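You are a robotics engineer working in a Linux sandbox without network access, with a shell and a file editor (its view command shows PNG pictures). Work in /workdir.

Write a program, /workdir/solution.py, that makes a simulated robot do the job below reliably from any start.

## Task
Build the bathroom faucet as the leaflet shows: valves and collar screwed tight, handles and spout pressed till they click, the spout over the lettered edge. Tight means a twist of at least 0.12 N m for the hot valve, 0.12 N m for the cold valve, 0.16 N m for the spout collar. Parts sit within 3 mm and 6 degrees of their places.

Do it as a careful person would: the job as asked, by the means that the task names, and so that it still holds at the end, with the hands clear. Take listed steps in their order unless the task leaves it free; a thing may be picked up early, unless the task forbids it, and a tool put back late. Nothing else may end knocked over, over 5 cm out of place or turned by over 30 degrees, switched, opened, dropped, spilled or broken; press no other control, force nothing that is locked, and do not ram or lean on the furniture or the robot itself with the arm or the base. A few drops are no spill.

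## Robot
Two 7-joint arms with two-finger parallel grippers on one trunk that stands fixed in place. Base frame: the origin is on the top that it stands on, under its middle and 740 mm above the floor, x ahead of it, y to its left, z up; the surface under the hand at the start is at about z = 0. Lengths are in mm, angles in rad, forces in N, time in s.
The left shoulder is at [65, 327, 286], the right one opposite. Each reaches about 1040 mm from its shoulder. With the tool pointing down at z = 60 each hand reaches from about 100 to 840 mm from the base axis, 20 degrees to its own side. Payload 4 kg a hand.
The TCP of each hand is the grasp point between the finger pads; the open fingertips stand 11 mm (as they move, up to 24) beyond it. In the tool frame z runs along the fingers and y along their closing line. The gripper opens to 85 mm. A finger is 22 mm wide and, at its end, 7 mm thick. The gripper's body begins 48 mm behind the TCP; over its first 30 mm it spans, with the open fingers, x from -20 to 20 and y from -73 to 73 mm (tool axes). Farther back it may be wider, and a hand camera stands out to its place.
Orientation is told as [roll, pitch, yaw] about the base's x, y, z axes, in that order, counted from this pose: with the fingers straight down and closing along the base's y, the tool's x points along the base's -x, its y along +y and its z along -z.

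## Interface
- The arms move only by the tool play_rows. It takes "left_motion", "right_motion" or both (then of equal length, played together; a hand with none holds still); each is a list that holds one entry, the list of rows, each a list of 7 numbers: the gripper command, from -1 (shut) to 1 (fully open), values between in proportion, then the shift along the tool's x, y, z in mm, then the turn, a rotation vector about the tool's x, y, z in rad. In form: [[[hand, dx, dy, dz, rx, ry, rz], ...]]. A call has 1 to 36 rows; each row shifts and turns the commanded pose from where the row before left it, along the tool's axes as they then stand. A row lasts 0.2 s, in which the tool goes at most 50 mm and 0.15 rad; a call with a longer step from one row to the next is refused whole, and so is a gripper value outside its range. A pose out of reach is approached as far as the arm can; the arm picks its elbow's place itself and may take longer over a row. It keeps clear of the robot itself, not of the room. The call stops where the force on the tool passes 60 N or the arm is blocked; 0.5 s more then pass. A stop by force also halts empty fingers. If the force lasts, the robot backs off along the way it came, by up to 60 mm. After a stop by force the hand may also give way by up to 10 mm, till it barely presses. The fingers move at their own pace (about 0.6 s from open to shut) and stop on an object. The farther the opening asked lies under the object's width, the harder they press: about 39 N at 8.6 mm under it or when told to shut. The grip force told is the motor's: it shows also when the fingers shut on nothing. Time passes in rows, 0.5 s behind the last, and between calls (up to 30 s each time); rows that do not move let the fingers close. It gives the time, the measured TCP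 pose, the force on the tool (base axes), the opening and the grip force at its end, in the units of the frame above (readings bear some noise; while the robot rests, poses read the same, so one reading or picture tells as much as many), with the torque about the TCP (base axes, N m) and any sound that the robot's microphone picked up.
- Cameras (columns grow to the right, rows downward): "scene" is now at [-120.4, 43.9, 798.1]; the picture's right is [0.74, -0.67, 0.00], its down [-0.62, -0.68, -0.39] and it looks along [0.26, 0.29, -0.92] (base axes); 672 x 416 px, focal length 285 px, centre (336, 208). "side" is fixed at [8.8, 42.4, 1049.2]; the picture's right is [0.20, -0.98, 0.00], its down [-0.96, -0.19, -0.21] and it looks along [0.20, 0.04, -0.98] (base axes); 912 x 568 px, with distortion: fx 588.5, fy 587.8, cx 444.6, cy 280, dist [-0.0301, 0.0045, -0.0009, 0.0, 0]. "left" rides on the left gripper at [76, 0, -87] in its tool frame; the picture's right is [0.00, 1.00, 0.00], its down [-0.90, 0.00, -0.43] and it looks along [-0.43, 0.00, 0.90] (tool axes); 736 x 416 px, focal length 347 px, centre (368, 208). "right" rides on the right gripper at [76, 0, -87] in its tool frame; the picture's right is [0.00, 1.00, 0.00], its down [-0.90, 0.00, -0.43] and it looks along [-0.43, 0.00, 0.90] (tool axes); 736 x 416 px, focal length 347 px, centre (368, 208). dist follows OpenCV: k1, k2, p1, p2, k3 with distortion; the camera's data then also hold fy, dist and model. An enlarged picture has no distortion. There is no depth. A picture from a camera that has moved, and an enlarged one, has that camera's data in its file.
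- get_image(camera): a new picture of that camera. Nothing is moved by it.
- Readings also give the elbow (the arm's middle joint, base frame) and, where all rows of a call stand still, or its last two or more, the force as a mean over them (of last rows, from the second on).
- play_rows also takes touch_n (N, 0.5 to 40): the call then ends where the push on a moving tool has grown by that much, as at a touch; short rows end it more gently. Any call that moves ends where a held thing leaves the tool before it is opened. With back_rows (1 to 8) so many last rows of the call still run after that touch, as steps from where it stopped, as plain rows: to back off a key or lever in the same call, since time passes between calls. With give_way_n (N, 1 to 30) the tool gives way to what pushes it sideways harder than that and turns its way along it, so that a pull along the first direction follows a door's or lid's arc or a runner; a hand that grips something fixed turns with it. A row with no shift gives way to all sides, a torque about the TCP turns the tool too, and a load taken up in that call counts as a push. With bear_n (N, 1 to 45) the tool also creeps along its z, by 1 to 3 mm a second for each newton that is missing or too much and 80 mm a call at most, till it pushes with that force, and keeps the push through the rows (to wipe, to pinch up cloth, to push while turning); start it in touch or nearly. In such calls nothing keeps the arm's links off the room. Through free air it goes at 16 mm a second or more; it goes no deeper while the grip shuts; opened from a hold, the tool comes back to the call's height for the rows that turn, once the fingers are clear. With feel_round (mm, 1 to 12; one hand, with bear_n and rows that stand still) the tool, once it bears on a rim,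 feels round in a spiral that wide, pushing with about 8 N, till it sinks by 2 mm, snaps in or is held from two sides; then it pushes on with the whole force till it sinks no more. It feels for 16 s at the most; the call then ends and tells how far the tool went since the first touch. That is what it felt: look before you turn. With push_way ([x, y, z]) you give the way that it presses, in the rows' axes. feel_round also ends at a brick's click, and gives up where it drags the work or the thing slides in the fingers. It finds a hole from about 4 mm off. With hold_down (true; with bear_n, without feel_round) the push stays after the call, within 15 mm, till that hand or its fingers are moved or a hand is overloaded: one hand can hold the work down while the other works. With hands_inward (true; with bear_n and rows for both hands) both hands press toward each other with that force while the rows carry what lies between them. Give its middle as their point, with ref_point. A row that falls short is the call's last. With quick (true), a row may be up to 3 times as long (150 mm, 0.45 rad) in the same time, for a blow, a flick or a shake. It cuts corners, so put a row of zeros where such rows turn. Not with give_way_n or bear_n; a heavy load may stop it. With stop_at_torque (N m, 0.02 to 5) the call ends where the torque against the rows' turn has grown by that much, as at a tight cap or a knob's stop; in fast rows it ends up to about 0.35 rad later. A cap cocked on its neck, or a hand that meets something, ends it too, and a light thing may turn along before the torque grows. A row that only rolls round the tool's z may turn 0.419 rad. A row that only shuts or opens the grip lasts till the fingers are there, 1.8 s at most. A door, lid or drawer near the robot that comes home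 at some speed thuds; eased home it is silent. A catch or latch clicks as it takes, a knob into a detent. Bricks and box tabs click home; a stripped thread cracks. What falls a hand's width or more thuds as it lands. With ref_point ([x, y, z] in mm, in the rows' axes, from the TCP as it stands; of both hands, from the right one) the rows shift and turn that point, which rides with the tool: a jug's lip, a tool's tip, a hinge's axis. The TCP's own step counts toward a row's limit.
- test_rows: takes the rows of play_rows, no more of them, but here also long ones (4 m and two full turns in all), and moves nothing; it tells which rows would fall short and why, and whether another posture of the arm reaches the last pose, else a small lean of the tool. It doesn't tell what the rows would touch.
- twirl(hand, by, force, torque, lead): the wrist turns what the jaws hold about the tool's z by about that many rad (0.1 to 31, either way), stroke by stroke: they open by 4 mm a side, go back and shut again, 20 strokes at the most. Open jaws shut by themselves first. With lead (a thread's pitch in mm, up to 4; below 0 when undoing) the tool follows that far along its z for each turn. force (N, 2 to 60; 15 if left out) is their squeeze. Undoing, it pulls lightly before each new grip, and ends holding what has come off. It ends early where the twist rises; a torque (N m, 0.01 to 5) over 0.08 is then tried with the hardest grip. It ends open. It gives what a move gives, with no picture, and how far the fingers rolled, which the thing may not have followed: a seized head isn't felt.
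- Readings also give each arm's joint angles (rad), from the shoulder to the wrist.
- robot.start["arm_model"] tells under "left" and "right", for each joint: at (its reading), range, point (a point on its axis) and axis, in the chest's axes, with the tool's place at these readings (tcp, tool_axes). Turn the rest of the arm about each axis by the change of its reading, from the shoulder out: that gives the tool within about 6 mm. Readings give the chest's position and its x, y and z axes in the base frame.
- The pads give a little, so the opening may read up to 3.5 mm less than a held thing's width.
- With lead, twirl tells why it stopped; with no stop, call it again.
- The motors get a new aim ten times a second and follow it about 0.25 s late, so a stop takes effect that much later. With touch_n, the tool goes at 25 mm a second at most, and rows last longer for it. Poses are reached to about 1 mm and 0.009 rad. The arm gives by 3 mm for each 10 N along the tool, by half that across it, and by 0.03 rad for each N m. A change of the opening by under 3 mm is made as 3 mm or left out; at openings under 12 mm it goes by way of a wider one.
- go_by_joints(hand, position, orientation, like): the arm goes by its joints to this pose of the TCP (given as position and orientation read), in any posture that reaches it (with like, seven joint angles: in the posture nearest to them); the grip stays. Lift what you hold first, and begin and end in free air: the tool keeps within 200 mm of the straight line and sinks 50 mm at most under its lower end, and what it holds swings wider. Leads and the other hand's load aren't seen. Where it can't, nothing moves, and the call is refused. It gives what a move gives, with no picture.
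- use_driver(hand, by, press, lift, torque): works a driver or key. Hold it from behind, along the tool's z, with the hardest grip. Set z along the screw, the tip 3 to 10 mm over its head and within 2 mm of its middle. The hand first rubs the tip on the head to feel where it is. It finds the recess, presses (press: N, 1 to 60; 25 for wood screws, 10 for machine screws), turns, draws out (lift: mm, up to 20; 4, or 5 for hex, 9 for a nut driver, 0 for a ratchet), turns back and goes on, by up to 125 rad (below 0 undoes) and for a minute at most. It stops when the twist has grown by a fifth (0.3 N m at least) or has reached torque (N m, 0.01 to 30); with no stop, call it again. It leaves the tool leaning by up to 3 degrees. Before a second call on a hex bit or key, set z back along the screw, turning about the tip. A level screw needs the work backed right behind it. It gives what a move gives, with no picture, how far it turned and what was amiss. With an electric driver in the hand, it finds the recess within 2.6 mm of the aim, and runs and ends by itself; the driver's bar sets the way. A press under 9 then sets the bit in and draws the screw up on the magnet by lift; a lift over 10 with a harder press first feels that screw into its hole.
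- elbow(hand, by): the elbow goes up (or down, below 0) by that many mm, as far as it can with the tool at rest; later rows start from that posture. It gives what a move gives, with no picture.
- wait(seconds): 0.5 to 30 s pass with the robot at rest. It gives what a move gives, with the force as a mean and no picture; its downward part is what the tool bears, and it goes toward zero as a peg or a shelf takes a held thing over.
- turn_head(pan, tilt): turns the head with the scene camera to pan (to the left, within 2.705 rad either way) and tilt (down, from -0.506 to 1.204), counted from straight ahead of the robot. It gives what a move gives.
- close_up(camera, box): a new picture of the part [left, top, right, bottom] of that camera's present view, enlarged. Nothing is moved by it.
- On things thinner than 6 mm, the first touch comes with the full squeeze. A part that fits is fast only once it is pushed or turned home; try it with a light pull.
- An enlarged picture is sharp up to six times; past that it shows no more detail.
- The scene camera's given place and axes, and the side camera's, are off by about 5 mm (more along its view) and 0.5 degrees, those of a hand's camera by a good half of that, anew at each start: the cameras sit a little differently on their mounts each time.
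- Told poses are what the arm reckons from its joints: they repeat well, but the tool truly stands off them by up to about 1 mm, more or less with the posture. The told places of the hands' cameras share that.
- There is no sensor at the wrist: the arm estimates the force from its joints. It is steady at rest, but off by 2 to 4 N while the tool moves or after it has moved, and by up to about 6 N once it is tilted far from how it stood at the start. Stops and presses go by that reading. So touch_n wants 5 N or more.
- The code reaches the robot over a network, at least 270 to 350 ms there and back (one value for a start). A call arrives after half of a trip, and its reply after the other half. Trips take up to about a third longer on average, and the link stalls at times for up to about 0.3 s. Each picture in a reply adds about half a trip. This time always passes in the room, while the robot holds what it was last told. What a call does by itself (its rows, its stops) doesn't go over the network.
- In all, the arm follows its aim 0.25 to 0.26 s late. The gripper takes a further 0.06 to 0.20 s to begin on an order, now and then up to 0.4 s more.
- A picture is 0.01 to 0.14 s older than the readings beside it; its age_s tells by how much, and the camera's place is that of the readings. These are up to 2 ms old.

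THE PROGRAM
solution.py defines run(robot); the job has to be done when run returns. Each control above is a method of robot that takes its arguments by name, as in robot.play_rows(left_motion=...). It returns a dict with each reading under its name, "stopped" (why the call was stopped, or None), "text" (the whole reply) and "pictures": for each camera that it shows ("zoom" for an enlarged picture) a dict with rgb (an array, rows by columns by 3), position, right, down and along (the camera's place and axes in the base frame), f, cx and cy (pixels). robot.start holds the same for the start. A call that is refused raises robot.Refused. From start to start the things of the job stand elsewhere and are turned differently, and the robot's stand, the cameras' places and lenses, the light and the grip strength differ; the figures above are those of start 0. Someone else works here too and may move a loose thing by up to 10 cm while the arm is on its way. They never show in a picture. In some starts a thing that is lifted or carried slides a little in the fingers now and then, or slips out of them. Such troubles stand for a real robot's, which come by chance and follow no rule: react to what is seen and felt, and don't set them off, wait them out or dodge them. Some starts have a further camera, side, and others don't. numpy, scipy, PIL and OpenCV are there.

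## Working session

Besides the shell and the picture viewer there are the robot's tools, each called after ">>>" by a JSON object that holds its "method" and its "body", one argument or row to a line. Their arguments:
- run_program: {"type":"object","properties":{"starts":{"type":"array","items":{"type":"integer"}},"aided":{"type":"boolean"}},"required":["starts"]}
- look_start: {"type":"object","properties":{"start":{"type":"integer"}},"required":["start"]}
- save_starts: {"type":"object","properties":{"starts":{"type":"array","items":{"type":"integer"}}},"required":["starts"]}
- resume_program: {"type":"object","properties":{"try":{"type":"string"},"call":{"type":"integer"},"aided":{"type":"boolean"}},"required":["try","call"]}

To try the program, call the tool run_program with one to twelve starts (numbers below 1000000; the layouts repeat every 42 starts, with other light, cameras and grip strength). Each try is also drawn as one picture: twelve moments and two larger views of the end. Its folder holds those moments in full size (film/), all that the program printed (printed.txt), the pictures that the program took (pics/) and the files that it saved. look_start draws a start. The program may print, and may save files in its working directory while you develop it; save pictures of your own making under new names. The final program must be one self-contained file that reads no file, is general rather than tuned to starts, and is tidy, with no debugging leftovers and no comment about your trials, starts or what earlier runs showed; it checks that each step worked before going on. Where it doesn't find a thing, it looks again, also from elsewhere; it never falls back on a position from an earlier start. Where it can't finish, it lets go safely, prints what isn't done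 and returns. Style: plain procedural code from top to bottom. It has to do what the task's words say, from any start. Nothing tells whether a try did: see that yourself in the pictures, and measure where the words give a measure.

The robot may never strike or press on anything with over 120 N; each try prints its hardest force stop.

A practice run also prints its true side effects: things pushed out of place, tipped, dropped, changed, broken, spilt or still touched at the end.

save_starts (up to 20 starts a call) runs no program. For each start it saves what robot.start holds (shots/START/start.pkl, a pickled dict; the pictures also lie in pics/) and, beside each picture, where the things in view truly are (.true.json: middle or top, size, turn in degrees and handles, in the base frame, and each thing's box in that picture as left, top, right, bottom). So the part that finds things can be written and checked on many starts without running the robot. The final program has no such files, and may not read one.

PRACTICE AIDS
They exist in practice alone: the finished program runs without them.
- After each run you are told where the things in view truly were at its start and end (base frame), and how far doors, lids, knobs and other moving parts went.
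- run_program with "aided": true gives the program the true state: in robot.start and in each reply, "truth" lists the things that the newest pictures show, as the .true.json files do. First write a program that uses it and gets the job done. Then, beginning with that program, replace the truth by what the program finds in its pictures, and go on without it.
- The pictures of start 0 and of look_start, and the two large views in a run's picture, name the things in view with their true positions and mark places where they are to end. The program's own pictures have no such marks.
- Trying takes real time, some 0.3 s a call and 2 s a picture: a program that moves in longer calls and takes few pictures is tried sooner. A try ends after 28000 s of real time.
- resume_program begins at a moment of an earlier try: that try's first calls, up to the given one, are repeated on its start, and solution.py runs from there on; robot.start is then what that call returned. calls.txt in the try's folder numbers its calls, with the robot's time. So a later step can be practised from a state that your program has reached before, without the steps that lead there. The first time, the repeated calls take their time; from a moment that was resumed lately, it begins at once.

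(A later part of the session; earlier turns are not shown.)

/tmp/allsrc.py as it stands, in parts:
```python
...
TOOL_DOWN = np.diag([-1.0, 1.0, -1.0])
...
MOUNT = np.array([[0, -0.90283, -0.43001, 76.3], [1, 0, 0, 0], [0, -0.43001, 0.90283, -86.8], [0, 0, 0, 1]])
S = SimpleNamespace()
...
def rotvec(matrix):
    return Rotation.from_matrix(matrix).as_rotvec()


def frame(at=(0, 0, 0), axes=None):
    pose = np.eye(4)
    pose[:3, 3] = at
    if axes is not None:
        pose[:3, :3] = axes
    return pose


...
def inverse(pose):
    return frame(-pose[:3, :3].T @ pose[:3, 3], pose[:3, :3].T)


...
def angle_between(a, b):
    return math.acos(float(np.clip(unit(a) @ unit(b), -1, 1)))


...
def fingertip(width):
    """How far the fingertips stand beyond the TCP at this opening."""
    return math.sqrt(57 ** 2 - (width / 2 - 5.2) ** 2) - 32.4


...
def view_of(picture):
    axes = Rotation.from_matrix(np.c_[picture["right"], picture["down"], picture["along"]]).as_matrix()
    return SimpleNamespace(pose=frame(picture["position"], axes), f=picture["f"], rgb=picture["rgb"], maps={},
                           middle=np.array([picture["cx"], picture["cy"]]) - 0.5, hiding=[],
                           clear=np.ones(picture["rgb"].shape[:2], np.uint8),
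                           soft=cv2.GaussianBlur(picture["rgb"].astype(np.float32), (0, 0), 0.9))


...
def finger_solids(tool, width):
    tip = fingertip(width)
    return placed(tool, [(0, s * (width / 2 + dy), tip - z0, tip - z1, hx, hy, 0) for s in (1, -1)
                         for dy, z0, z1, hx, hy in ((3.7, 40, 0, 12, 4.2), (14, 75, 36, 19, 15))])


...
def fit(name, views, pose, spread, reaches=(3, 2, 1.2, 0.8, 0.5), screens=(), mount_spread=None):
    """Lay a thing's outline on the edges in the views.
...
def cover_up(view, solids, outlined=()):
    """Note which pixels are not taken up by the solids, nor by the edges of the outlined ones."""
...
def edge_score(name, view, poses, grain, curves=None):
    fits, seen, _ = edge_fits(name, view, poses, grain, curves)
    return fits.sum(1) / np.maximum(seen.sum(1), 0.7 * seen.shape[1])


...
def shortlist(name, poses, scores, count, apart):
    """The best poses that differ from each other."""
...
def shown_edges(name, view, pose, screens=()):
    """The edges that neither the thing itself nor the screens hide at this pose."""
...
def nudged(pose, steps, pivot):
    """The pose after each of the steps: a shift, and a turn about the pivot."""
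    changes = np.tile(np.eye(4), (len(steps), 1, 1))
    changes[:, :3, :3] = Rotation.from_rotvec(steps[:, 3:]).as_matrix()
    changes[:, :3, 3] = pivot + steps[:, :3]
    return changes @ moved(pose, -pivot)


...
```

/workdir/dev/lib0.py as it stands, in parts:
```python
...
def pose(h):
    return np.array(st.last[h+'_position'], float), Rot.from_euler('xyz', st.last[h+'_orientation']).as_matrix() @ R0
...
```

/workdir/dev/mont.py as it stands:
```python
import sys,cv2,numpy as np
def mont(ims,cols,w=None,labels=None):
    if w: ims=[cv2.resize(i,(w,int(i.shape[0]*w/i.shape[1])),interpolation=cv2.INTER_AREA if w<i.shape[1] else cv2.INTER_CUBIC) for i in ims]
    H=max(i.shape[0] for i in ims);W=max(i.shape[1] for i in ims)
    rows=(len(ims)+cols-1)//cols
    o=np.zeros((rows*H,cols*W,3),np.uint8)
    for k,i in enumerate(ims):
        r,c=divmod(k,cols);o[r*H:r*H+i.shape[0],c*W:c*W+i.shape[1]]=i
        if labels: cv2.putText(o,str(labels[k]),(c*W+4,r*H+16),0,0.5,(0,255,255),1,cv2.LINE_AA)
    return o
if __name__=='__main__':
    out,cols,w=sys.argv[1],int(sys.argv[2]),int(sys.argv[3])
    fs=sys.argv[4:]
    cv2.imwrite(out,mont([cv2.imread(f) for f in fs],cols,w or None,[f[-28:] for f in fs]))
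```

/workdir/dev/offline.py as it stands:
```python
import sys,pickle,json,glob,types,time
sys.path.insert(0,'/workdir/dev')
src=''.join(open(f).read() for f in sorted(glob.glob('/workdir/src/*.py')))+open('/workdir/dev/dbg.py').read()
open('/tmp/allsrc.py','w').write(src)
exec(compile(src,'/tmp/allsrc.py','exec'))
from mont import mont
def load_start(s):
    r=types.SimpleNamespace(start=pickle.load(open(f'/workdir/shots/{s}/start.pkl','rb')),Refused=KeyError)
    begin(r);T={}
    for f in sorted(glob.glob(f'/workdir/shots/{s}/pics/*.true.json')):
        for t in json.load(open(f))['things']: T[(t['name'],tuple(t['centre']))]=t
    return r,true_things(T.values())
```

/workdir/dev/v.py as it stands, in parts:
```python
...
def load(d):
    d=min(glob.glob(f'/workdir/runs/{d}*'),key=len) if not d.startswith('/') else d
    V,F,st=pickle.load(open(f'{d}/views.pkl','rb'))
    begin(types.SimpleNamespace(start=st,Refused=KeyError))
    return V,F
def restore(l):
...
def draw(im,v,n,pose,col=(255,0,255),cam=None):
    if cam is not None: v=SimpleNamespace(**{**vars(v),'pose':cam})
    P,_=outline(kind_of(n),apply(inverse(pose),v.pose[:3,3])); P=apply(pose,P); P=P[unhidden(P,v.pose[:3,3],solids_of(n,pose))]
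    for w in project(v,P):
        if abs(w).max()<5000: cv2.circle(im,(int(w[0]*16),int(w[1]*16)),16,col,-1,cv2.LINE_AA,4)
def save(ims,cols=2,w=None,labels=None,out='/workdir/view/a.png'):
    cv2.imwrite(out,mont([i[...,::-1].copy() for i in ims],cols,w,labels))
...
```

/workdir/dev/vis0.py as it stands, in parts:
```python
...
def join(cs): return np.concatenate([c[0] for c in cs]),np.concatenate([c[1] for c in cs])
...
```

View /workdir/view/m.png

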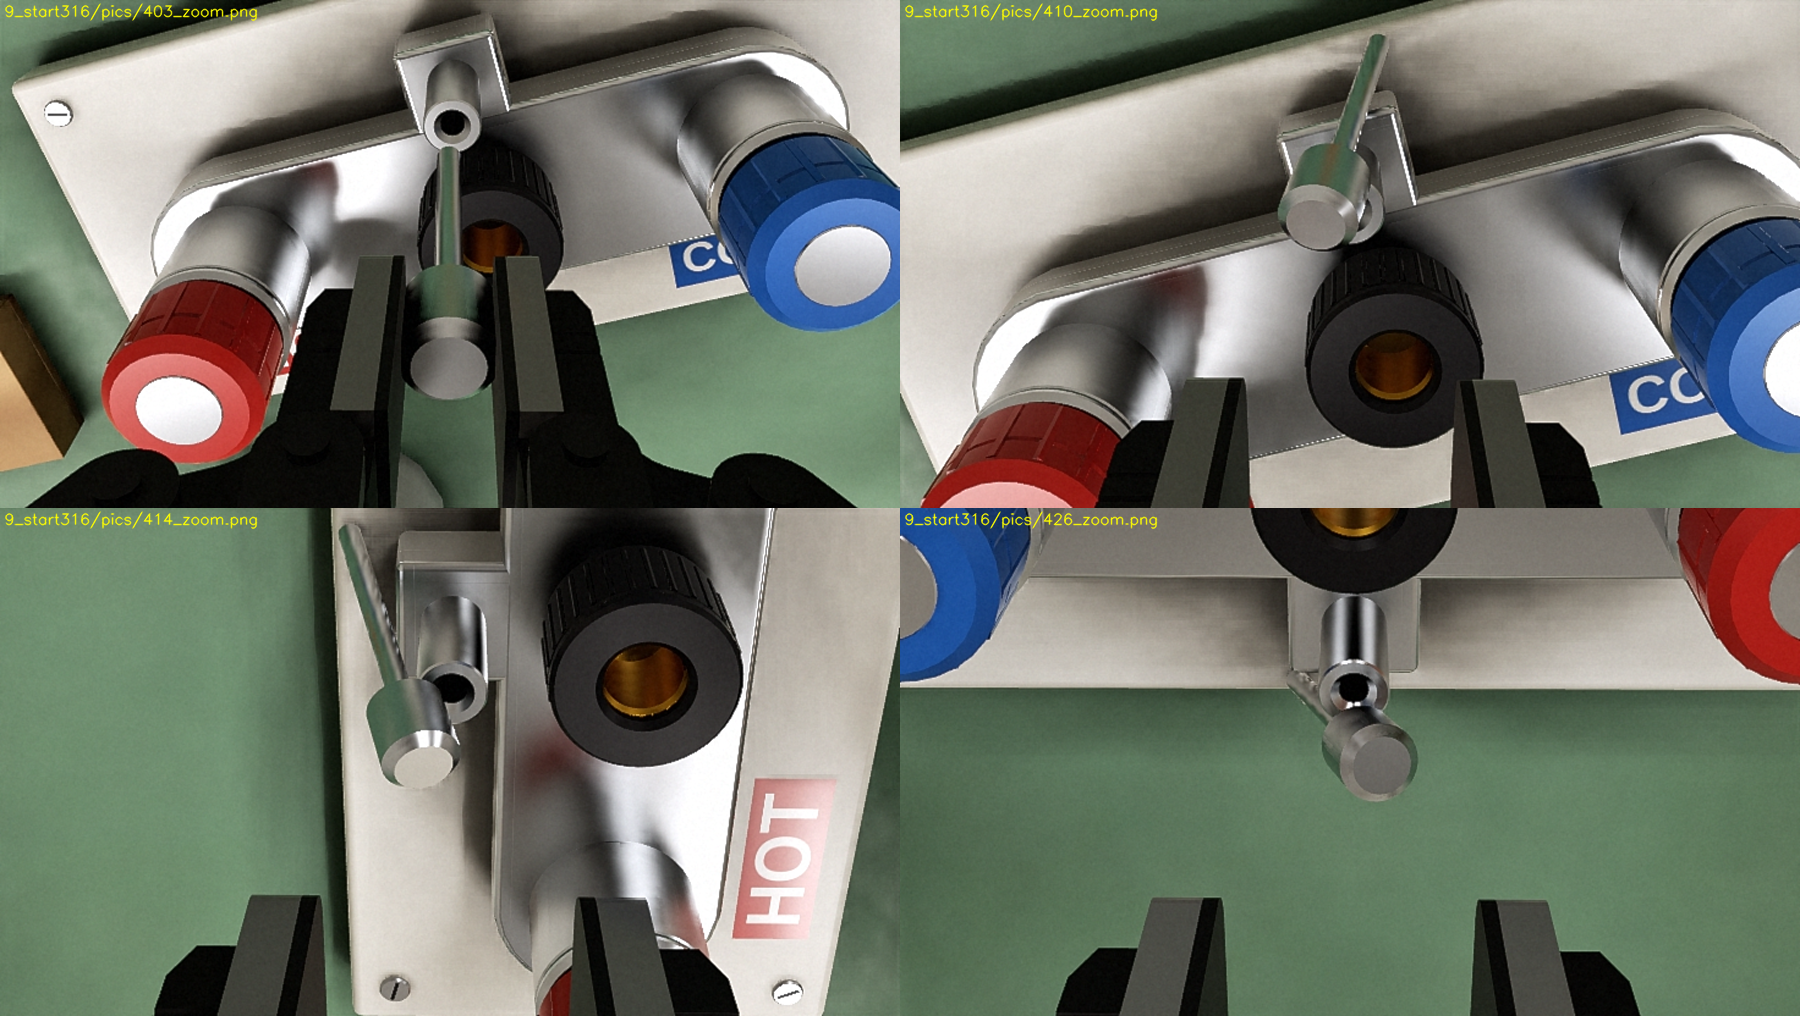

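```bash
cd /workdir/dev; sed -n 1,40p v.py; cat build.sh; cat > y1.py <<'E'
from v import *
import json
def pic(d,n):
    f=glob.glob(f'{d}/pics/{n:03d}_*.json')[0]; j=json.load(open(f)); j['rgb']=cv2.imread(f[:-4]+'png')[...,::-1].copy()
    return view_of(j)
if __name__=='__main__':
    for d,ns in (('/workdir/runs/049_start316',(393,403,404,410)),('/workdir/runs/049_start297',(428,439,440,446))):
        T=[pic(d,n).pose@inverse(MOUNT) for n in ns]
        for n,t in zip(ns,T): print(n,t[:3,3].round(1),t[:3,2].round(3),t[:3,0].round(3))
        print('change in tool frame',(inverse(T[1])@T[3])[:3,3].round(1),rotvec((inverse(T[1])@T[3])[:3,:3]).round(3))
E
python3 y1.py
```

```text
from offline import *
def load(d):
    d=min(glob.glob(f'/workdir/runs/{d}*'),key=len) if not d.startswith('/') else d
    V,F,st=pickle.load(open(f'{d}/views.pkl','rb'))
    begin(types.SimpleNamespace(start=st,Refused=KeyError))
    return V,F
def restore(l):
    rgb=cv2.imdecode(l['jpg'],1)[...,::-1].copy(); p=l['pose']
    v=view_of(dict(position=p[:3,3],right=p[:3,0],down=p[:3,1],along=p[:3,2],f=l['f'],rgb=rgb,cx=l['middle'][0]+.5,cy=l['middle'][1]+.5))
    v.tool=l['tool']; v.hiding=l['hiding']
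    S.now=dict(S.now)
    for h in HANDS: S.now[h+'_joint angles']=l['q'][h]; S.now[h+'_gripper_width']=l['w'][h]
    S.things=dict(l['things']); S.mount=dict(l['mount']); S.toppled=set(l['toppled']); S.table=l['table']
    S.held=l['held'] and SimpleNamespace(**l['held'])
    if l['tool'] is not None: S.aim[l['tag']]=l['tool']
    return v
def draw(im,v,n,pose,col=(255,0,255),cam=None):
    if cam is not None: v=SimpleNamespace(**{**vars(v),'pose':cam})
    P,_=outline(kind_of(n),apply(inverse(pose),v.pose[:3,3])); P=apply(pose,P); P=P[unhidden(P,v.pose[:3,3],solids_of(n,pose))]
    for w in project(v,P):
        if abs(w).max()<5000: cv2.circle(im,(int(w[0]*16),int(w[1]*16)),16,col,-1,cv2.LINE_AA,4)
def save(ims,cols=2,w=None,labels=None,out='/workdir/view/a.png'):
    cv2.imwrite(out,mont([i[...,::-1].copy() for i in ims],cols,w,labels))
if __name__=='__main__':
    V,F=load(sys.argv[1]); ims=[]; ks=[int(k) for k in sys.argv[2].split(',')]
    for k in ks:
        v=restore(V[k]); im=v.rgb.copy(); any_=False
        if 'raw' not in sys.argv:
          for f in F:
            if f['n']==k and f.get('quality',1)>=0: draw(im,v,f['name'],f['pose'],cam=f['cam']); any_=True
          if not any_ and 'plate' in S.things: draw(im,v,'plate',S.things['plate'],(255,255,0))
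        ims.append(im)
    save(ims,2 if len(ims)<5 else 3,None if len(ims)<5 else 600,ks)
#!/bin/bash
# usage: build.sh [extra files]
cd /workdir; cat src/*.py "$@" > solution.py; python3 -m py_compile solution.py
393 [258.8 -87.1 144.2] [-0.  0. -1.] [ 0.71 -0.7  -0.  ]
403 [240.8 228.3 168.8] [ 0.01 -0.   -1.  ] [ 0.96 -0.27  0.01]
404 [240.8 228.3 168.8] [ 0.01 -0.   -1.  ] [ 0.96 -0.27  0.01]
410 [235.6 231.  179.1] [ 0.08 -0.04 -1.  ] [ 0.96 -0.26  0.09]
change in tool frame [ -5.6  -1.2 -10.3] [-0.02  0.08 -0.01]
428 [658.9 -22.9 144.5] [-0. -0. -1.] [-0.7   0.71 -0.  ]
439 [370.4  -9.9 168.5] [-0. -0. -1.] [-0.7   0.71  0.  ]
440 [370.5  -9.8 168.7] [-0. -0. -1.] [-0.7   0.71  0.  ]
446 [370.6  -9.9 180. ] [-0. -0. -1.] [-0.7   0.71  0.  ]
change in tool frame [ -0.1   0.2 -11.5] [-0.  0.  0.]
```

```bash
cd /workdir/dev; cat offline.py | head -30; cat > y2.py <<'E'
from y1 import *
V,F=load('048_start260')
# a logged in-hand rod view gives the usual prior
fs=[f for f in F if f['name']=='rod' and V[f['n']]['held']]
l=V[fs[0]['n']]; print(l['held']['in_tool'].round(3), l['w'], l['mount'][l['held']['hand']]-MOUNT)
prior=l['held']['in_tool']; prior=frame((0,0,prior[2,3]),np.round(prior[:3,:3]))
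v=pic('/workdir/runs/049_start316',403); v.pose=MOUNT.copy()
cover_up(v,finger_solids(np.eye(4),13.5))
pads=Z*(fingertip(15)-12); ims=[]
S.log=lambda *a:None
for seed in range(6):
    S.random=np.random.default_rng(seed)
    poses = nudged(prior, S.random.normal(size=(8000, 6)) * (2, 0.5, 5, 0.015, 0.2, 0) * S.random.uniform(0.2, 1.3, (8000, 1)), pads)
    scores = edge_score('rod', v, poses, 0.9, shown_edges('rod', v, prior, ()))
    sp=np.minimum((2, 0.5, 5, 0.015, 0.2, 0), (1.5, 1.5, 2.5, 0.04, 0.04, 0.03))
    fits=[fit('rod',[v],e,sp,(1,.8,.6,.5,.4),()) for e in [prior]+shortlist('rod',poses,scores,12,2)]
    print([(round(f.match,2),round(f.pose[0,3],1),round(f.pose[2,3]-prior[2,3],1)) for f in fits])
    if seed<2:
      for f in (fits[0],max(fits[1:],key=lambda f:f.match)):
        im=v.rgb.copy(); draw(im,v,'rod',f.pose); ims.append(im[40:360,250:490])
save(ims,4,460)
E
python3 y2.py
```

```text
import sys,pickle,json,glob,types,time
sys.path.insert(0,'/workdir/dev')
src=''.join(open(f).read() for f in sorted(glob.glob('/workdir/src/*.py')))+open('/workdir/dev/dbg.py').read()
open('/tmp/allsrc.py','w').write(src)
exec(compile(src,'/tmp/allsrc.py','exec'))
from mont import mont
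def load_start(s):
    r=types.SimpleNamespace(start=pickle.load(open(f'/workdir/shots/{s}/start.pkl','rb')),Refused=KeyError)
    begin(r);T={}
    for f in sorted(glob.glob(f'/workdir/shots/{s}/pics/*.true.json')):
        for t in json.load(open(f))['things']: T[(t['name'],tuple(t['centre']))]=t
    return r,true_things(T.values())
[[-0.56  0.   -0.83 54.16]
 [ 0.    1.    0.   -0.06]
 [ 0.83  0.   -0.56 62.36]
 [ 0.    0.    0.    1.  ]] {'left': 14.8, 'right': 57.3} [[ 0.   -0.    0.   -1.85]
 [-0.    0.    0.   -0.97]
 [-0.    0.    0.    1.46]
 [ 0.    0.    0.    0.  ]]
[(np.float64(0.13), np.float64(-0.1), np.float64(-0.1)), (np.float32(0.3), np.float64(25.8), np.float64(7.1)), (np.float32(0.31), np.float64(33.2), np.float64(-13.4)), (np.float64(0.33), np.float64(16.2), np.float64(2.7)), (np.float64(0.23), np.float64(8.4), np.float64(5.8)), (np.float64(0.31), np.float64(15.0), np.float64(-12.9)), (np.float64(0.3), np.float64(13.6), np.float64(-10.5)), (np.float64(0.29), np.float64(11.9), np.float64(-7.2)), (np.float64(0.32), np.float64(22.6), np.float64(-13.4)), (np.float32(0.3), np.float64(28.8), np.float64(-3.3)), (np.float64(0.23), np.float64(6.1), np.float64(9.0)), (np.float64(0.28), np.float64(18.4), np.float64(-2.7)), (np.float64(0.24), np.float64(14.6), np.float64(6.3))]
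[(np.float64(0.13), np.float64(-0.1), np.float64(-0.1)), (np.float32(0.2), np.float64(32.9), np.float64(-4.6)), (np.float32(0.35), np.float64(29.2), np.float64(-5.2)), (np.float64(0.31), np.float64(22.8), np.float64(-13.9)), (np.float32(0.32), np.float64(32.6), np.float64(-12.5)), (np.float64(0.22), np.float64(10.6), np.float64(-6.1)), (np.float64(0.28), np.float64(6.1), np.float64(9.2)), (np.float64(0.26), np.float64(15.3), np.float64(4.1)), (np.float32(0.28), np.float64(31.3), np.float64(-10.8)), (np.float32(0.29), np.float64(27.4), np.float64(-1.1)), (np.float64(0.25), np.float64(11.8), np.float64(-8.9)), (np.float64(0.23), np.float64(10.0), np.float64(1.6)), (np.float64(0.22), np.float64(13.9), np.float64(7.4))]
[(np.float64(0.13), np.float64(-0.1), np.float64(-0.1)), (np.float32(0.32), np.float64(30.6), np.float64(-8.9)), (np.float32(0.32), np.float64(32.4), np.float64(-14.8)), (np.float64(0.24), np.float64(13.0), np.float64(-10.8)), (np.float32(0.34), np.float64(30.4), np.float64(-5.0)), (np.float64(0.29), np.float64(15.3), np.float64(4.6)), (np.float32(0.34), np.float64(32.8), np.float64(-13.1)), (np.float64(0.23), np.float64(11.4), np.float64(-7.8)), (np.float32(0.28), np.float64(32.3), np.float64(-7.7)), (np.float64(0.27), np.float64(7.7), np.float64(3.8)), (np.float64(0.3), np.float64(19.4), np.float64(-9.6)), (np.float64(0.37), np.float64(20.7), np.float64(-8.7)), (np.float64(0.23), np.float64(8.8), np.float64(6.5))]
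[(np.float64(0.13), np.float64(-0.1), np.float64(-0.1)), (np.float32(0.29), np.float64(30.9), np.float64(-10.4)), (np.float32(0.29), np.float64(37.0), np.float64(-11.9)), (np.float32(0.26), np.float64(30.7), np.float64(-5.8)), (np.float32(0.31), np.float64(30.9), np.float64(-3.6)), (np.float64(0.23), np.float64(12.5), np.float64(-8.5)), (np.float32(0.23), np.float64(29.0), np.float64(3.1)), (np.float64(0.22), np.float64(8.6), np.float64(6.0)), (np.float32(0.23), np.float64(29.8), np.float64(-5.8)), (np.float32(0.25), np.float64(32.1), np.float64(-9.9)), (np.float64(0.28), np.float64(16.6), np.float64(1.4)), (np.float64(0.27), np.float64(19.9), np.float64(-10.8)), (np.float32(0.23), np.float64(26.7), np.float64(5.3))]
[(np.float64(0.13), np.float64(-0.1), np.float64(-0.1)), (np.float32(0.23), np.float64(33.2), np.float64(-2.8)), (np.float32(0.26), np.float64(31.8), np.float64(-10.6)), (np.float32(0.25), np.float64(31.8), np.float64(0.1)), (np.float32(0.31), np.float64(25.0), np.float64(5.7)), (np.float64(0.27), np.float64(16.0), np.float64(-15.1)), (np.float64(0.27), np.float64(18.9), np.float64(-8.8)), (np.float32(0.37), np.float64(28.9), np.float64(0.0)), (np.float64(0.24), np.float64(7.8), np.float64(6.9)), (np.float64(0.27), np.float64(13.1), np.float64(-9.9)), (np.float32(0.29), np.float64(34.8), np.float64(-16.9)), (np.float64(0.27), np.float64(19.6), np.float64(-19.6)), (np.float32(0.27), np.float64(28.4), np.float64(-0.3))]
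[(np.float64(0.13), np.float64(-0.1), np.float64(-0.1)), (np.float32(0.34), np.float64(27.1), np.float64(1.2)), (np.float64(0.3), np.float64(13.8), np.float64(-11.0)), (np.float32(0.3), np.float64(26.6), np.float64(1.4)), (np.float32(0.32), np.float64(28.4), np.float64(-2.5)), (np.float32(0.23), np.float64(27.7), np.float64(-5.5)), (np.float32(0.2), np.float64(30.2), np.float64(-7.0)), (np.float64(0.19), np.float64(8.9), np.float64(5.9)), (np.float64(0.29), np.float64(6.8), np.float64(8.7)), (np.float64(0.24), np.float64(13.6), np.float64(8.4)), (np.float64(0.38), np.float64(17.3), np.float64(-0.0)), (np.float32(0.37), np.float64(26.5), np.float64(7.3)), (np.float64(0.32), np.float64(18.6), np.float64(-7.8))]
```

View /workdir/view/a.png

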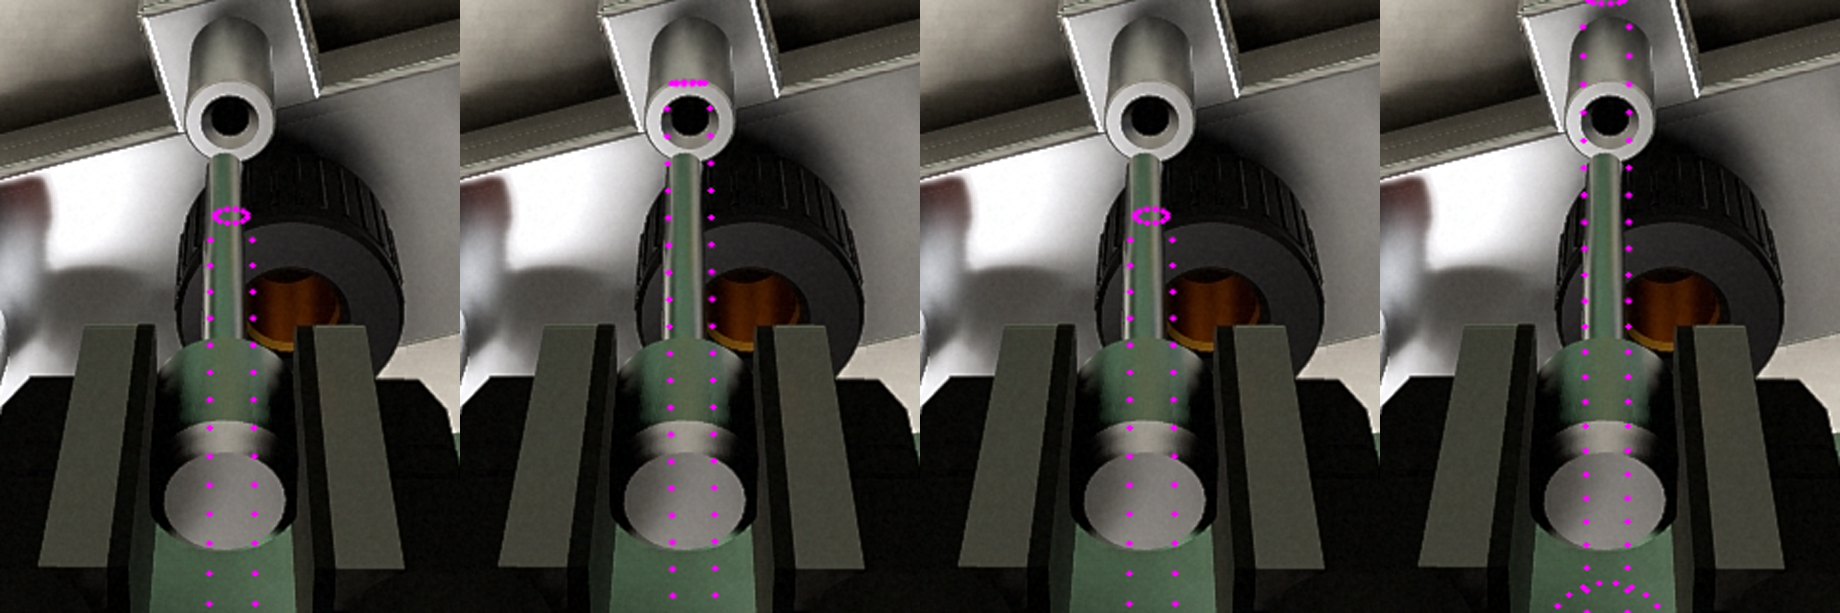

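```bash
cd /workdir/dev; cat > y2.py <<'E'
from y1 import *
V,F=load('048_start260')
prior=frame((0,0,fingertip(15)+56),TOOL_DOWN)
v=pic('/workdir/runs/049_start316',403)
pads=Z*(fingertip(15)-12); ims=[]
S.log=lambda *a:None
for seed,sh in enumerate([(0,0.7,0),(0,0.7,0),(1,0.7,0),(-1,0.7,0),(0,0.7,1),(0,0.7,-1)]):
    v=pic('/workdir/runs/049_start316',403); v.pose=frame(sh)@MOUNT
    cover_up(v,finger_solids(np.eye(4),13.5))
    S.random=np.random.default_rng(seed)
    poses = nudged(prior, S.random.normal(size=(8000, 6)) * (2, 0.5, 5, 0.015, 0.2, 0) * S.random.uniform(0.2, 1.3, (8000, 1)), pads)
    scores = edge_score('rod', v, poses, 0.9, shown_edges('rod', v, prior, ()))
    sp=np.minimum((2, 0.5, 5, 0.015, 0.2, 0), (1.5, 1.5, 2.5, 0.04, 0.04, 0.03))
    fits=[fit('rod',[v],e,sp,(1,.8,.6,.5,.4),()) for e in [prior]+shortlist('rod',poses,scores,12,2)]
    print(' '.join('%.2f:%+.1f,%+.1f'%(f.match,f.pose[0,3],f.pose[2,3]-prior[2,3]) for f in fits))
    if seed<2:
      for f in (fits[0],max([f for f in fits if f.pose[0,3]<-3],key=lambda f:f.match)):
        im=v.rgb.copy(); draw(im,v,'rod',f.pose); ims.append(im[40:360,250:490])
save(ims,4,460)
E
python3 y2.py
```

```text
0.63:+0.6,+0.2 0.69:-3.7,+3.3 0.63:-2.6,+0.7 0.62:-6.9,+6.3 0.68:-8.8,+4.9 0.59:-1.6,-1.0 0.58:-6.9,+0.7 0.70:-5.3,+4.9 0.70:-11.7,+1.5 0.57:-6.9,-1.1 0.67:-0.9,-2.9 0.56:-3.7,-3.0 0.57:-11.0,-1.9
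0.63:+0.6,+0.2 0.54:-2.5,+0.9 0.60:-3.2,-1.3 0.68:-5.1,+4.1 0.60:-1.2,-2.5 0.54:-7.2,+0.2 0.54:-5.5,+1.6 0.59:-4.8,-1.0 0.66:-4.5,+5.4 0.69:-11.5,+0.7 0.48:-8.9,-2.2 0.59:-1.1,+0.0 0.52:-5.8,-3.9
0.63:-1.2,+0.4 0.67:-2.5,+3.3 0.61:-1.0,-0.1 0.60:-6.0,+0.7 0.61:-1.2,+2.3 0.54:-7.3,+4.2 0.63:-3.6,+0.5 0.60:-7.8,+1.5 0.55:-5.5,-1.7 0.53:-1.4,-1.7 0.57:-10.9,+3.8 0.62:-5.1,+3.7 0.57:-8.5,-1.0
0.57:-0.0,-0.6 0.59:-3.6,+1.2 0.62:-3.5,-0.9 0.64:-1.8,-3.4 0.57:-6.9,-1.6 0.55:-7.7,+0.6 0.46:-9.4,-1.4 0.60:-4.1,-4.2 0.54:-1.7,-1.2 0.65:-3.4,-6.5 0.61:-8.5,+1.8 0.61:-12.5,+0.4 0.51:-7.4,-3.5
0.55:-0.8,+0.2 0.60:-2.8,+2.7 0.58:-2.1,+0.6 0.62:-5.3,+3.6 0.64:-4.3,+6.0 0.66:-9.1,+4.4 0.57:-6.2,+1.3 0.58:-4.3,+0.3 0.55:-6.3,-0.7 0.58:-9.0,+1.2 0.64:-0.4,-3.0 0.69:-0.3,+3.2 0.45:-3.5,-3.6
0.62:+0.4,-0.4 0.58:-2.9,+0.9 0.63:-2.0,-2.9 0.58:-6.1,+2.7 0.60:-6.2,-1.8 0.58:-11.1,+1.2 0.54:-1.3,-0.6 0.61:-5.4,+1.1 0.65:-4.2,+3.7 0.51:-8.5,+0.2 0.67:-10.3,-2.4 0.69:-8.9,+4.3 0.54:-0.9,-6.7
```

View /workdir/view/a.png

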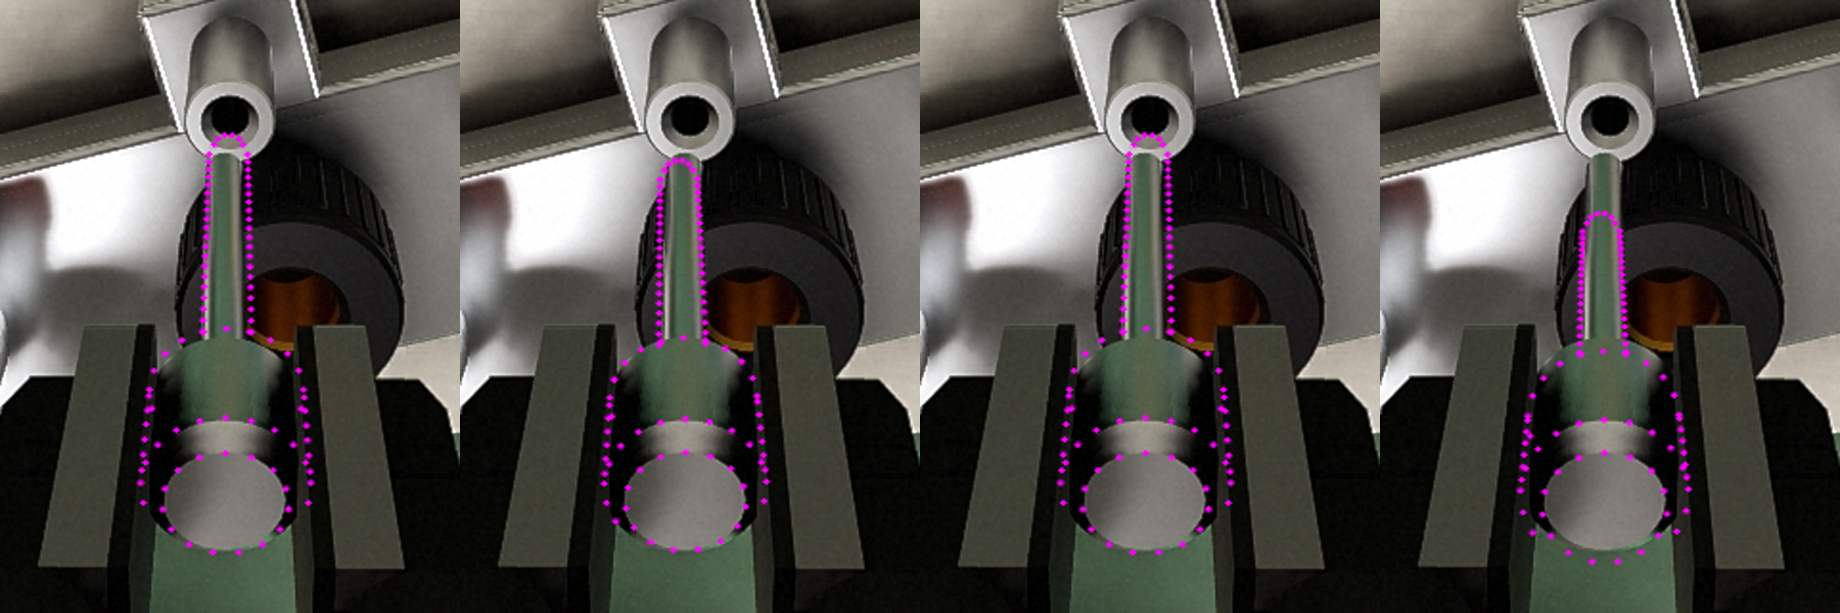

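```bash
cd /workdir/dev; cat > y3.py <<'E'
from v import *
import multiprocessing as mp
def job(d):
    try: V,F=load(d)
    except Exception: return []
    out=[]
    for f in F:
        l=V[f['n']]
        if f['name']=='rod' and l['held'] and l['held']['name']=='rod' and np.linalg.norm(f['pose'][:3,3])<130:
            prior=l['held']['in_tool']; v=restore(l); v.pose=S.mount[l['held']['hand']]
            cover_up(v,finger_solids(np.eye(4),l['w'][l['held']['hand']]))
            p=fit('rod',[v],prior,(1.5,.5,2.5,.015,.04,0),(1,.8,.6,.5,.4),())
            ch=(inverse(prior)@f['pose'])[:3,3]; c0=(inverse(prior)@p.pose)[:3,3]
            out.append('%s v%d lean %.2f prior %.2f (%+.1f %+.1f) best %.2f (%+.1f %+.1f)'%(d[14:],f['n'],angle_between(prior[:3,2],-Z),p.match,c0[0],c0[2],f['match'],ch[0],ch[2]))
    return out
if __name__=='__main__':
    D=[d for r in ('026','027','028','037','043','048') for d in sorted(glob.glob(f'/workdir/runs/{r}_start*'))]
    with mp.Pool(2) as p:
        for r in p.map(job,D):
            for x in r: print(x)
E
python3 y3.py; cat exp_i.py; cat exp_k.py; cat dbg.py | head -70; grep -n "^def rows_through" -A14 ../src/30_motion.py; grep -n "^def call" -A14 ../src/30_motion.py;  grep -n "^def force" -A4 ../src/*.py dbg.py
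```

```text
026_start1 v63 lean 0.00 prior 0.89 (+0.4 -0.4) best 0.90 (+0.4 -0.4)
026_start10 v67 lean 0.00 prior 0.80 (+0.3 -0.8) best 0.80 (+0.3 -0.8)
026_start16 v85 lean 0.01 prior 0.88 (+0.4 -1.5) best 0.88 (+0.4 -1.5)
026_start16 v90 lean 0.02 prior 0.83 (-0.9 -1.1) best 0.83 (-0.9 -1.1)
026_start3 v77 lean 0.00 prior 0.90 (-0.0 -0.3) best 0.90 (-0.0 -0.3)
026_start35 v68 lean 0.00 prior 0.79 (+0.4 -0.1) best 0.80 (+0.4 -0.1)
026_start4 v76 lean 0.79 prior 0.60 (+1.5 -0.2) best 0.90 (-0.1 -1.3)
026_start41 v82 lean 0.79 prior 0.73 (+1.2 -0.3) best 0.88 (-1.0 +1.0)
026_start7 v82 lean 0.00 prior 0.83 (-0.3 +0.2) best 0.86 (-0.3 +0.2)
027_start48 v65 lean 0.00 prior 0.97 (+0.2 -0.3) best 0.97 (+0.2 -0.3)
027_start50 v70 lean 0.00 prior 0.87 (+0.7 -0.2) best 0.88 (+0.7 -0.2)
027_start55 v63 lean 0.00 prior 0.81 (+0.1 -0.2) best 0.87 (+2.8 -0.8)
027_start56 v64 lean 0.00 prior 0.88 (+0.4 -0.6) best 0.88 (+0.4 -0.6)
027_start57 v111 lean 0.01 prior 0.85 (+1.1 +0.2) best 0.86 (+1.1 +0.2)
027_start59 v65 lean 0.01 prior 0.81 (+0.7 +0.4) best 0.85 (+0.1 +1.5)
027_start61 v65 lean 0.01 prior 0.86 (-0.6 -1.6) best 0.87 (-0.4 -2.1)
027_start62 v70 lean 0.00 prior 0.83 (-0.0 -0.3) best 0.84 (-0.0 -0.3)
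027_start64 v66 lean 0.00 prior 0.74 (-0.1 -0.2) best 0.72 (-0.1 -0.3)
027_start65 v74 lean 0.00 prior 0.87 (+0.1 -0.4) best 0.87 (+0.1 -0.4)
028_start66 v89 lean 0.01 prior 0.69 (-0.5 +0.1) best 0.71 (-0.4 +0.2)
028_start67 v70 lean 0.01 prior 0.86 (-0.4 -1.7) best 0.86 (-0.4 -1.7)
028_start68 v63 lean 0.01 prior 0.88 (+0.6 -0.1) best 0.88 (+0.6 -0.1)
028_start69 v66 lean 0.00 prior 0.88 (+0.2 -0.9) best 0.88 (+0.2 -0.9)
028_start70 v66 lean 0.00 prior 0.84 (-0.0 -0.2) best 0.84 (-0.0 -0.2)
028_start71 v66 lean 0.01 prior 0.97 (+0.3 -0.5) best 0.97 (+0.3 -0.5)
028_start73 v64 lean 0.00 prior 0.83 (+0.9 +0.1) best 0.85 (+1.0 +0.0)
028_start74 v101 lean 0.01 prior 0.97 (+0.2 -0.1) best 0.97 (+0.2 -0.1)
028_start76 v72 lean 0.00 prior 0.92 (+0.8 -0.7) best 0.92 (+0.8 -0.7)
028_start78 v69 lean 0.00 prior 0.89 (+0.5 -0.3) best 0.89 (+0.5 -0.3)
037_start43 v111 lean 0.97 prior 0.84 (+1.2 +0.1) best 0.87 (+1.2 +0.1)
037_start45 v120 lean 0.00 prior 0.74 (+0.8 +0.3) best 0.83 (+3.5 +0.8)
043_start168 v124 lean 0.97 prior 0.61 (-0.3 -0.0) best 0.76 (+7.7 +3.7)
043_start168 v164 lean 0.83 prior 0.86 (+0.8 -0.0) best 0.86 (+0.8 -0.0)
043_start177 v123 lean 0.96 prior 0.55 (-0.2 +0.5) best 0.67 (+6.5 +0.5)
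043_start177 v125 lean 0.92 prior 0.67 (-0.3 +0.0) best 0.76 (-7.5 +0.4)
048_start260 v97 lean 0.97 prior 0.57 (+0.2 +0.5) best 0.92 (+0.3 +0.5)
048_start263 v106 lean 0.70 prior 0.90 (+0.2 +0.0) best 0.90 (+0.2 +0.0)
048_start266 v71 lean 0.70 prior 0.83 (+1.4 -0.2) best 0.86 (+1.3 -0.2)
048_start272 v102 lean 0.70 prior 0.81 (+0.5 -0.0) best 0.81 (+0.5 -0.0)
048_start275 v83 lean 0.70 prior 0.54 (+0.5 +0.1) best 0.91 (+1.3 -0.1)
048_start278 v82 lean 0.97 prior 0.77 (-0.3 +0.1) best 0.77 (-0.3 +0.1)
048_start281 v138 lean 0.97 prior 0.87 (-0.2 -0.2) best 0.88 (-0.2 -0.2)

_install_plain = install
def install(name):
    if name != 'spout': return _install_plain(name)
    while not S.held: fetch('spout')
    held = S.held; place = None
    for poses in rests('spout'):
        lying = poses[0]
        if lying[2, 1] > 0: continue
        foot = lying[:3, 3]
        tipped = moved(turned(lying, np.cross(lying[:3, 2], Z) * 0.62, foot), 6 * Z)
        place = set_down('spout', held, [tipped], 40)
        if place: break
    go(place); glide(held.hand, place.at); set_opening(held.hand, 60); withdraw(held.hand)
    lose('spout', middle_of('spout', lying)); say('TIPPED', ps(lying))
    _install_plain(name)
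    say('INSTALLED', ps(inverse(S.things['plate']) @ S.things['spout']))
    if S.things['plate'][1, 3] > 200: return
    # click it in askew on purpose, then let the program mend that
    goal = seat('spout', 37.6)
    tools = [backed(grasp_of(GRIPS['spout'], goal, s * goal[:3, 1], 0), 16) for s in (1, -1)]
    way = stand_over('spout', [[backed(t, 55), t, t @ flat(0, 0, .4)] for t in tools], 35); h = way.hand
    come_down(h, way.path[1]); set_opening(h, 0); glide(h, backed(way.path[1], 15), step=2); say('PULL', force(h), extra(S.now))
    glide(h, backed(way.path[2], 15), way.path[2], step=2, turn=.05); S.clicked = False; press(h)
    glide(h, backed(tool_pose(h), 1)); set_opening(h, 35); withdraw(h, 55)
    say('ASKEW', S.clicked, ps(sight_seat(h, 'spout')))
    say('MENDED', fasten('spout'), ps(inverse(S.things['plate']) @ S.things['spout']))

_deliver_plain = deliver
_DROPS = {"rod": 2, "spout": 1}
def deliver(name):
    held = S.held
    if _DROPS.get(name) and not held.rests:
        _DROPS[name] -= 1; hand = held.hand; S.drop_time = S.now['clock']
        rng = np.random.default_rng(int(abs(S.robot.start['left_position'][0]) * 10 + S.now['clock']))
        place = set_down(name, held, *seat_poses(name))
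        if place:
            park(other(hand))
            way = [joints(hand)] + route(hand, place.posture, present_balls(hand), things_about() + robot_about(hand) + S.fences + S.bumps)
            lines = [joint_line(a, b) for a, b in zip(way, way[1:])]
            left = int(sum(map(len, lines)) * rng.uniform(0, 0.6))
            for q in lines:
                hop(hand, q[min(left, len(q) - 1)]); left -= len(q)
                if left < 0: break
            say('DROP', name, tool_pose(hand)[:3, 3])
            set_opening(hand, held.grip.width + 14); set_opening(hand, 0)
    _deliver_plain(name)

class GiveUp(Exception): pass
_snap_plain = snap
def snap(*a):
    if S.now['clock'] - getattr(S, 'drop_time', 1e9) > 1100: raise GiveUp('too long')
    view = _snap_plain(*a)
    for t in S.now.get('truth') or ():
        if t['name'] in ('plug rod', 'faucet spout') and hasattr(S, 'drop_time') and not S.held:
            key = (t['name'], tuple(np.round(np.array(t['centre']) / 4)))
            if key not in S.__dict__.setdefault('told', set()):
                S.told.add(key); say('TRUTH', t['name'], t['centre'], t.get('yaw'), t.get('tilt'))
    return view


import pickle
GRAINS['spout end'] = GRAINS['spout']
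np.set_printoptions(precision=2, suppress=True, linewidth=170)
def extra(r):
    return ' | '.join(l for l in r['text'].split('\n') if not l.startswith(('clock', 'left_', 'right_', 'chest', 'head', 'left joints', 'right joints', 'truth')))
def brief(h, tag=''):
    r = S.now
    print(tag, f"t{r['clock']:.1f} p{r[h+'_position']} o{r[h+'_orientation']} F{r[h+'_force']} T{r[h+'_ft_torque']} w{r[h+'_gripper_width']} g{r[h+'_grip_force']} q7={joints(h)[6]}", extra(r))
def truth(name):
    return [t for t in S.robot.get_image(camera='scene')['truth'] if t['name'] == name]
def true_things(T):
    things = {}
    for t in T:
        n, c, yaw = t['name'], np.array(t['centre']), math.radians(t['yaw'])
        if n.endswith('valve'):
            tl = math.radians(t['tilt']); a = np.array([math.sin(yaw)*math.sin(tl), -math.cos(yaw)*math.sin(tl), math.cos(tl)])
            yy = unit(np.cross(Z, a)) if tl > .1 else Y; things[n] = frame(c - 26*a - [0, 0, .5], np.c_[np.cross(yy, a), yy, a])
        elif n == 'valve cover': things['second cover' if 'first cover' in things else 'first cover'] = flat(*c[:2])
        elif n.endswith('handle'): things[n.split()[0] + ' handle'] = flat(*c[:2])
        elif n == 'spout collar': things['collar'] = flat(*c[:2])
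        elif n == 'plug rod': things['rod'] = flat(*c[:2], 0, 4)
        elif n == 'faucet spout': things['spout'] = flat(*c[:2], yaw - math.pi/2, 5) @ frame((-34, 0, 0))
        elif n == 'leaflet': things[n] = flat(*c[:2], yaw + math.pi/2) @ frame((-96, 0, 0))
        else: things[n] = flat(*c[:2], yaw + math.pi/2)
    if 'valve block' in things:
        things['plate'] = things['valve block'] @ frame((40, -235, 0)); things['wall'] = things['plate'] @ frame((470, 0, 0))
    return things
def ps(P): return f"{P[:3,3].round(1)} z{(P[:3,2]*1000).round()} y{heading(P[:3,0]):.2f}"
LINES=[]
def say(*a, quiet=False):
    LINES.append(f"{S.now['clock']:.0f} " + ' '.join(f'{x:.2f}' if isinstance(x, float) else str(x) for x in a))
    if getattr(S, 'loud', 0): print(LINES[-1])
VIEWS=[]; FOUND=[]
def _log(name, view, found=0):
    if not getattr(S, 'saving', 0): return
    if found == 0:
        view.n = len(VIEWS); say('   view', view.n, name)
        VIEWS.append(dict(tag=name, pose=view.pose, tool=getattr(view, 'tool', None), f=view.f, middle=view.middle, jpg=cv2.imencode('.jpg', view.rgb[..., ::-1], [1, 95])[1], things=dict(S.things), q={h: joints(h) for h in HANDS}, w={h: opening(h) for h in HANDS}, mount=dict(S.mount), clock=S.now['clock'], held=S.held and dict(vars(S.held)), hiding=view.hiding, toppled=set(S.toppled), table=getattr(S, 'table', None), plates=dict(S.plates), offsets={h: list(o) for h, o in S.offsets.items()}, done=list(S.done), head_error=S.head_error, fences=S.fences, truth=S.now.get('truth'), last_seen=dict(S.last_seen)))
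    elif found is not None:
        FOUND.append(dict(name=name, n=view.n, cam=view.pose, **{k: v for k, v in vars(found).items()}))
        if getattr(found, 'quality', 0) > .25: say('     found', name, round(found.quality, 2), middle_of(name, found.pose).round())
S.log = _log
NOTES=[]
def note(what, **k):
    NOTES.append(dict(what=what, clock=S.now['clock'], things=dict(S.things), q={h: joints(h) for h in HANDS}, w={h: opening(h) for h in HANDS}, held=S.held and dict(vars(S.held)), **k)); say('   note', len(NOTES) - 1, what)
_call = call
def call(control, **a):
    r = _call(control, **a); t = extra(r); t = re.sub(r'stops so far[^|]*\|?', '', t)
    odd = re.search('leant|thud|crack|left the tool|out of reach|blocked|fell short', t) or (r.get('stopped') and control != 'twirl' and 'as was asked' not in t and 'sank and bears' not in t)
    if odd: say('ODD', control, {k: v for k, v in a.items() if 'motion' not in k and k not in ('position', 'orientation', 'like')}, t[:200])
    return r
_run = run
def run(robot):
    import time
    S.saving = 1; t = time.process_time()
    try: _run(robot)
    except Exception:
        import traceback; say('CRASH', traceback.format_exc()); print('CRASH', traceback.format_exc().split('\n')[-2])
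    finally:
        say('cpu', time.process_time() - t)
        open('say.txt', 'w').write('\n'.join(LINES))
        pickle.dump((VIEWS, FOUND, {k: ({c: dict(p, rgb=p['rgb'].shape) for c, p in v.items()} if k == 'pictures' else v) for k, v in S.robot.start.items()}), open('views.pkl', 'wb'))
        pickle.dump(NOTES, open('notes.pkl', 'wb'))
30:def rows_through(hand, poses, step=45.0, turn=0.13):
31-    rows, at = [], S.aim[hand]
32-    for goal in poses:
33-        for pose in between(at, goal, step, turn):
34-            change = inverse(at) @ pose
35-            rows.append([S.grip[hand], *change[:3, 3].tolist(), *rotvec(change[:3, :3]).tolist()])
36-            at = pose
37-    return rows
38-
39-
40-def play(hand, rows, **options):
41-    """Play rows and keep track of the commanded pose; returns the last reply."""
42-    for first in range(0, len(rows), 36):
43-        reply = call("play_rows", **{hand + "_motion": [rows[first:first + 36]]}, **options)
44-        for row in rows[first:first + 36]:
5:def call(control, **arguments):
6-    reply = getattr(S.robot, control)(**arguments)
7-    if "left_position" in reply:
8-        S.now = reply
9-    S.clicked |= bool(re.search("heard:.*(?:snap|click)", reply["text"]))
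10-    return reply
11-
12-
13-def joints(hand):
14-    return np.array(S.now[hand + "_joint angles"], float)
15-
16-
17-def opening(hand):
18-    return S.now[hand + "_gripper_width"]
19-
../src/30_motion.py:21:def force(hand):
../src/30_motion.py-22-    return np.array(S.now[hand + "_force"], float)
../src/30_motion.py-23-
../src/30_motion.py-24-
../src/30_motion.py-25-def tool_pose(hand):
```

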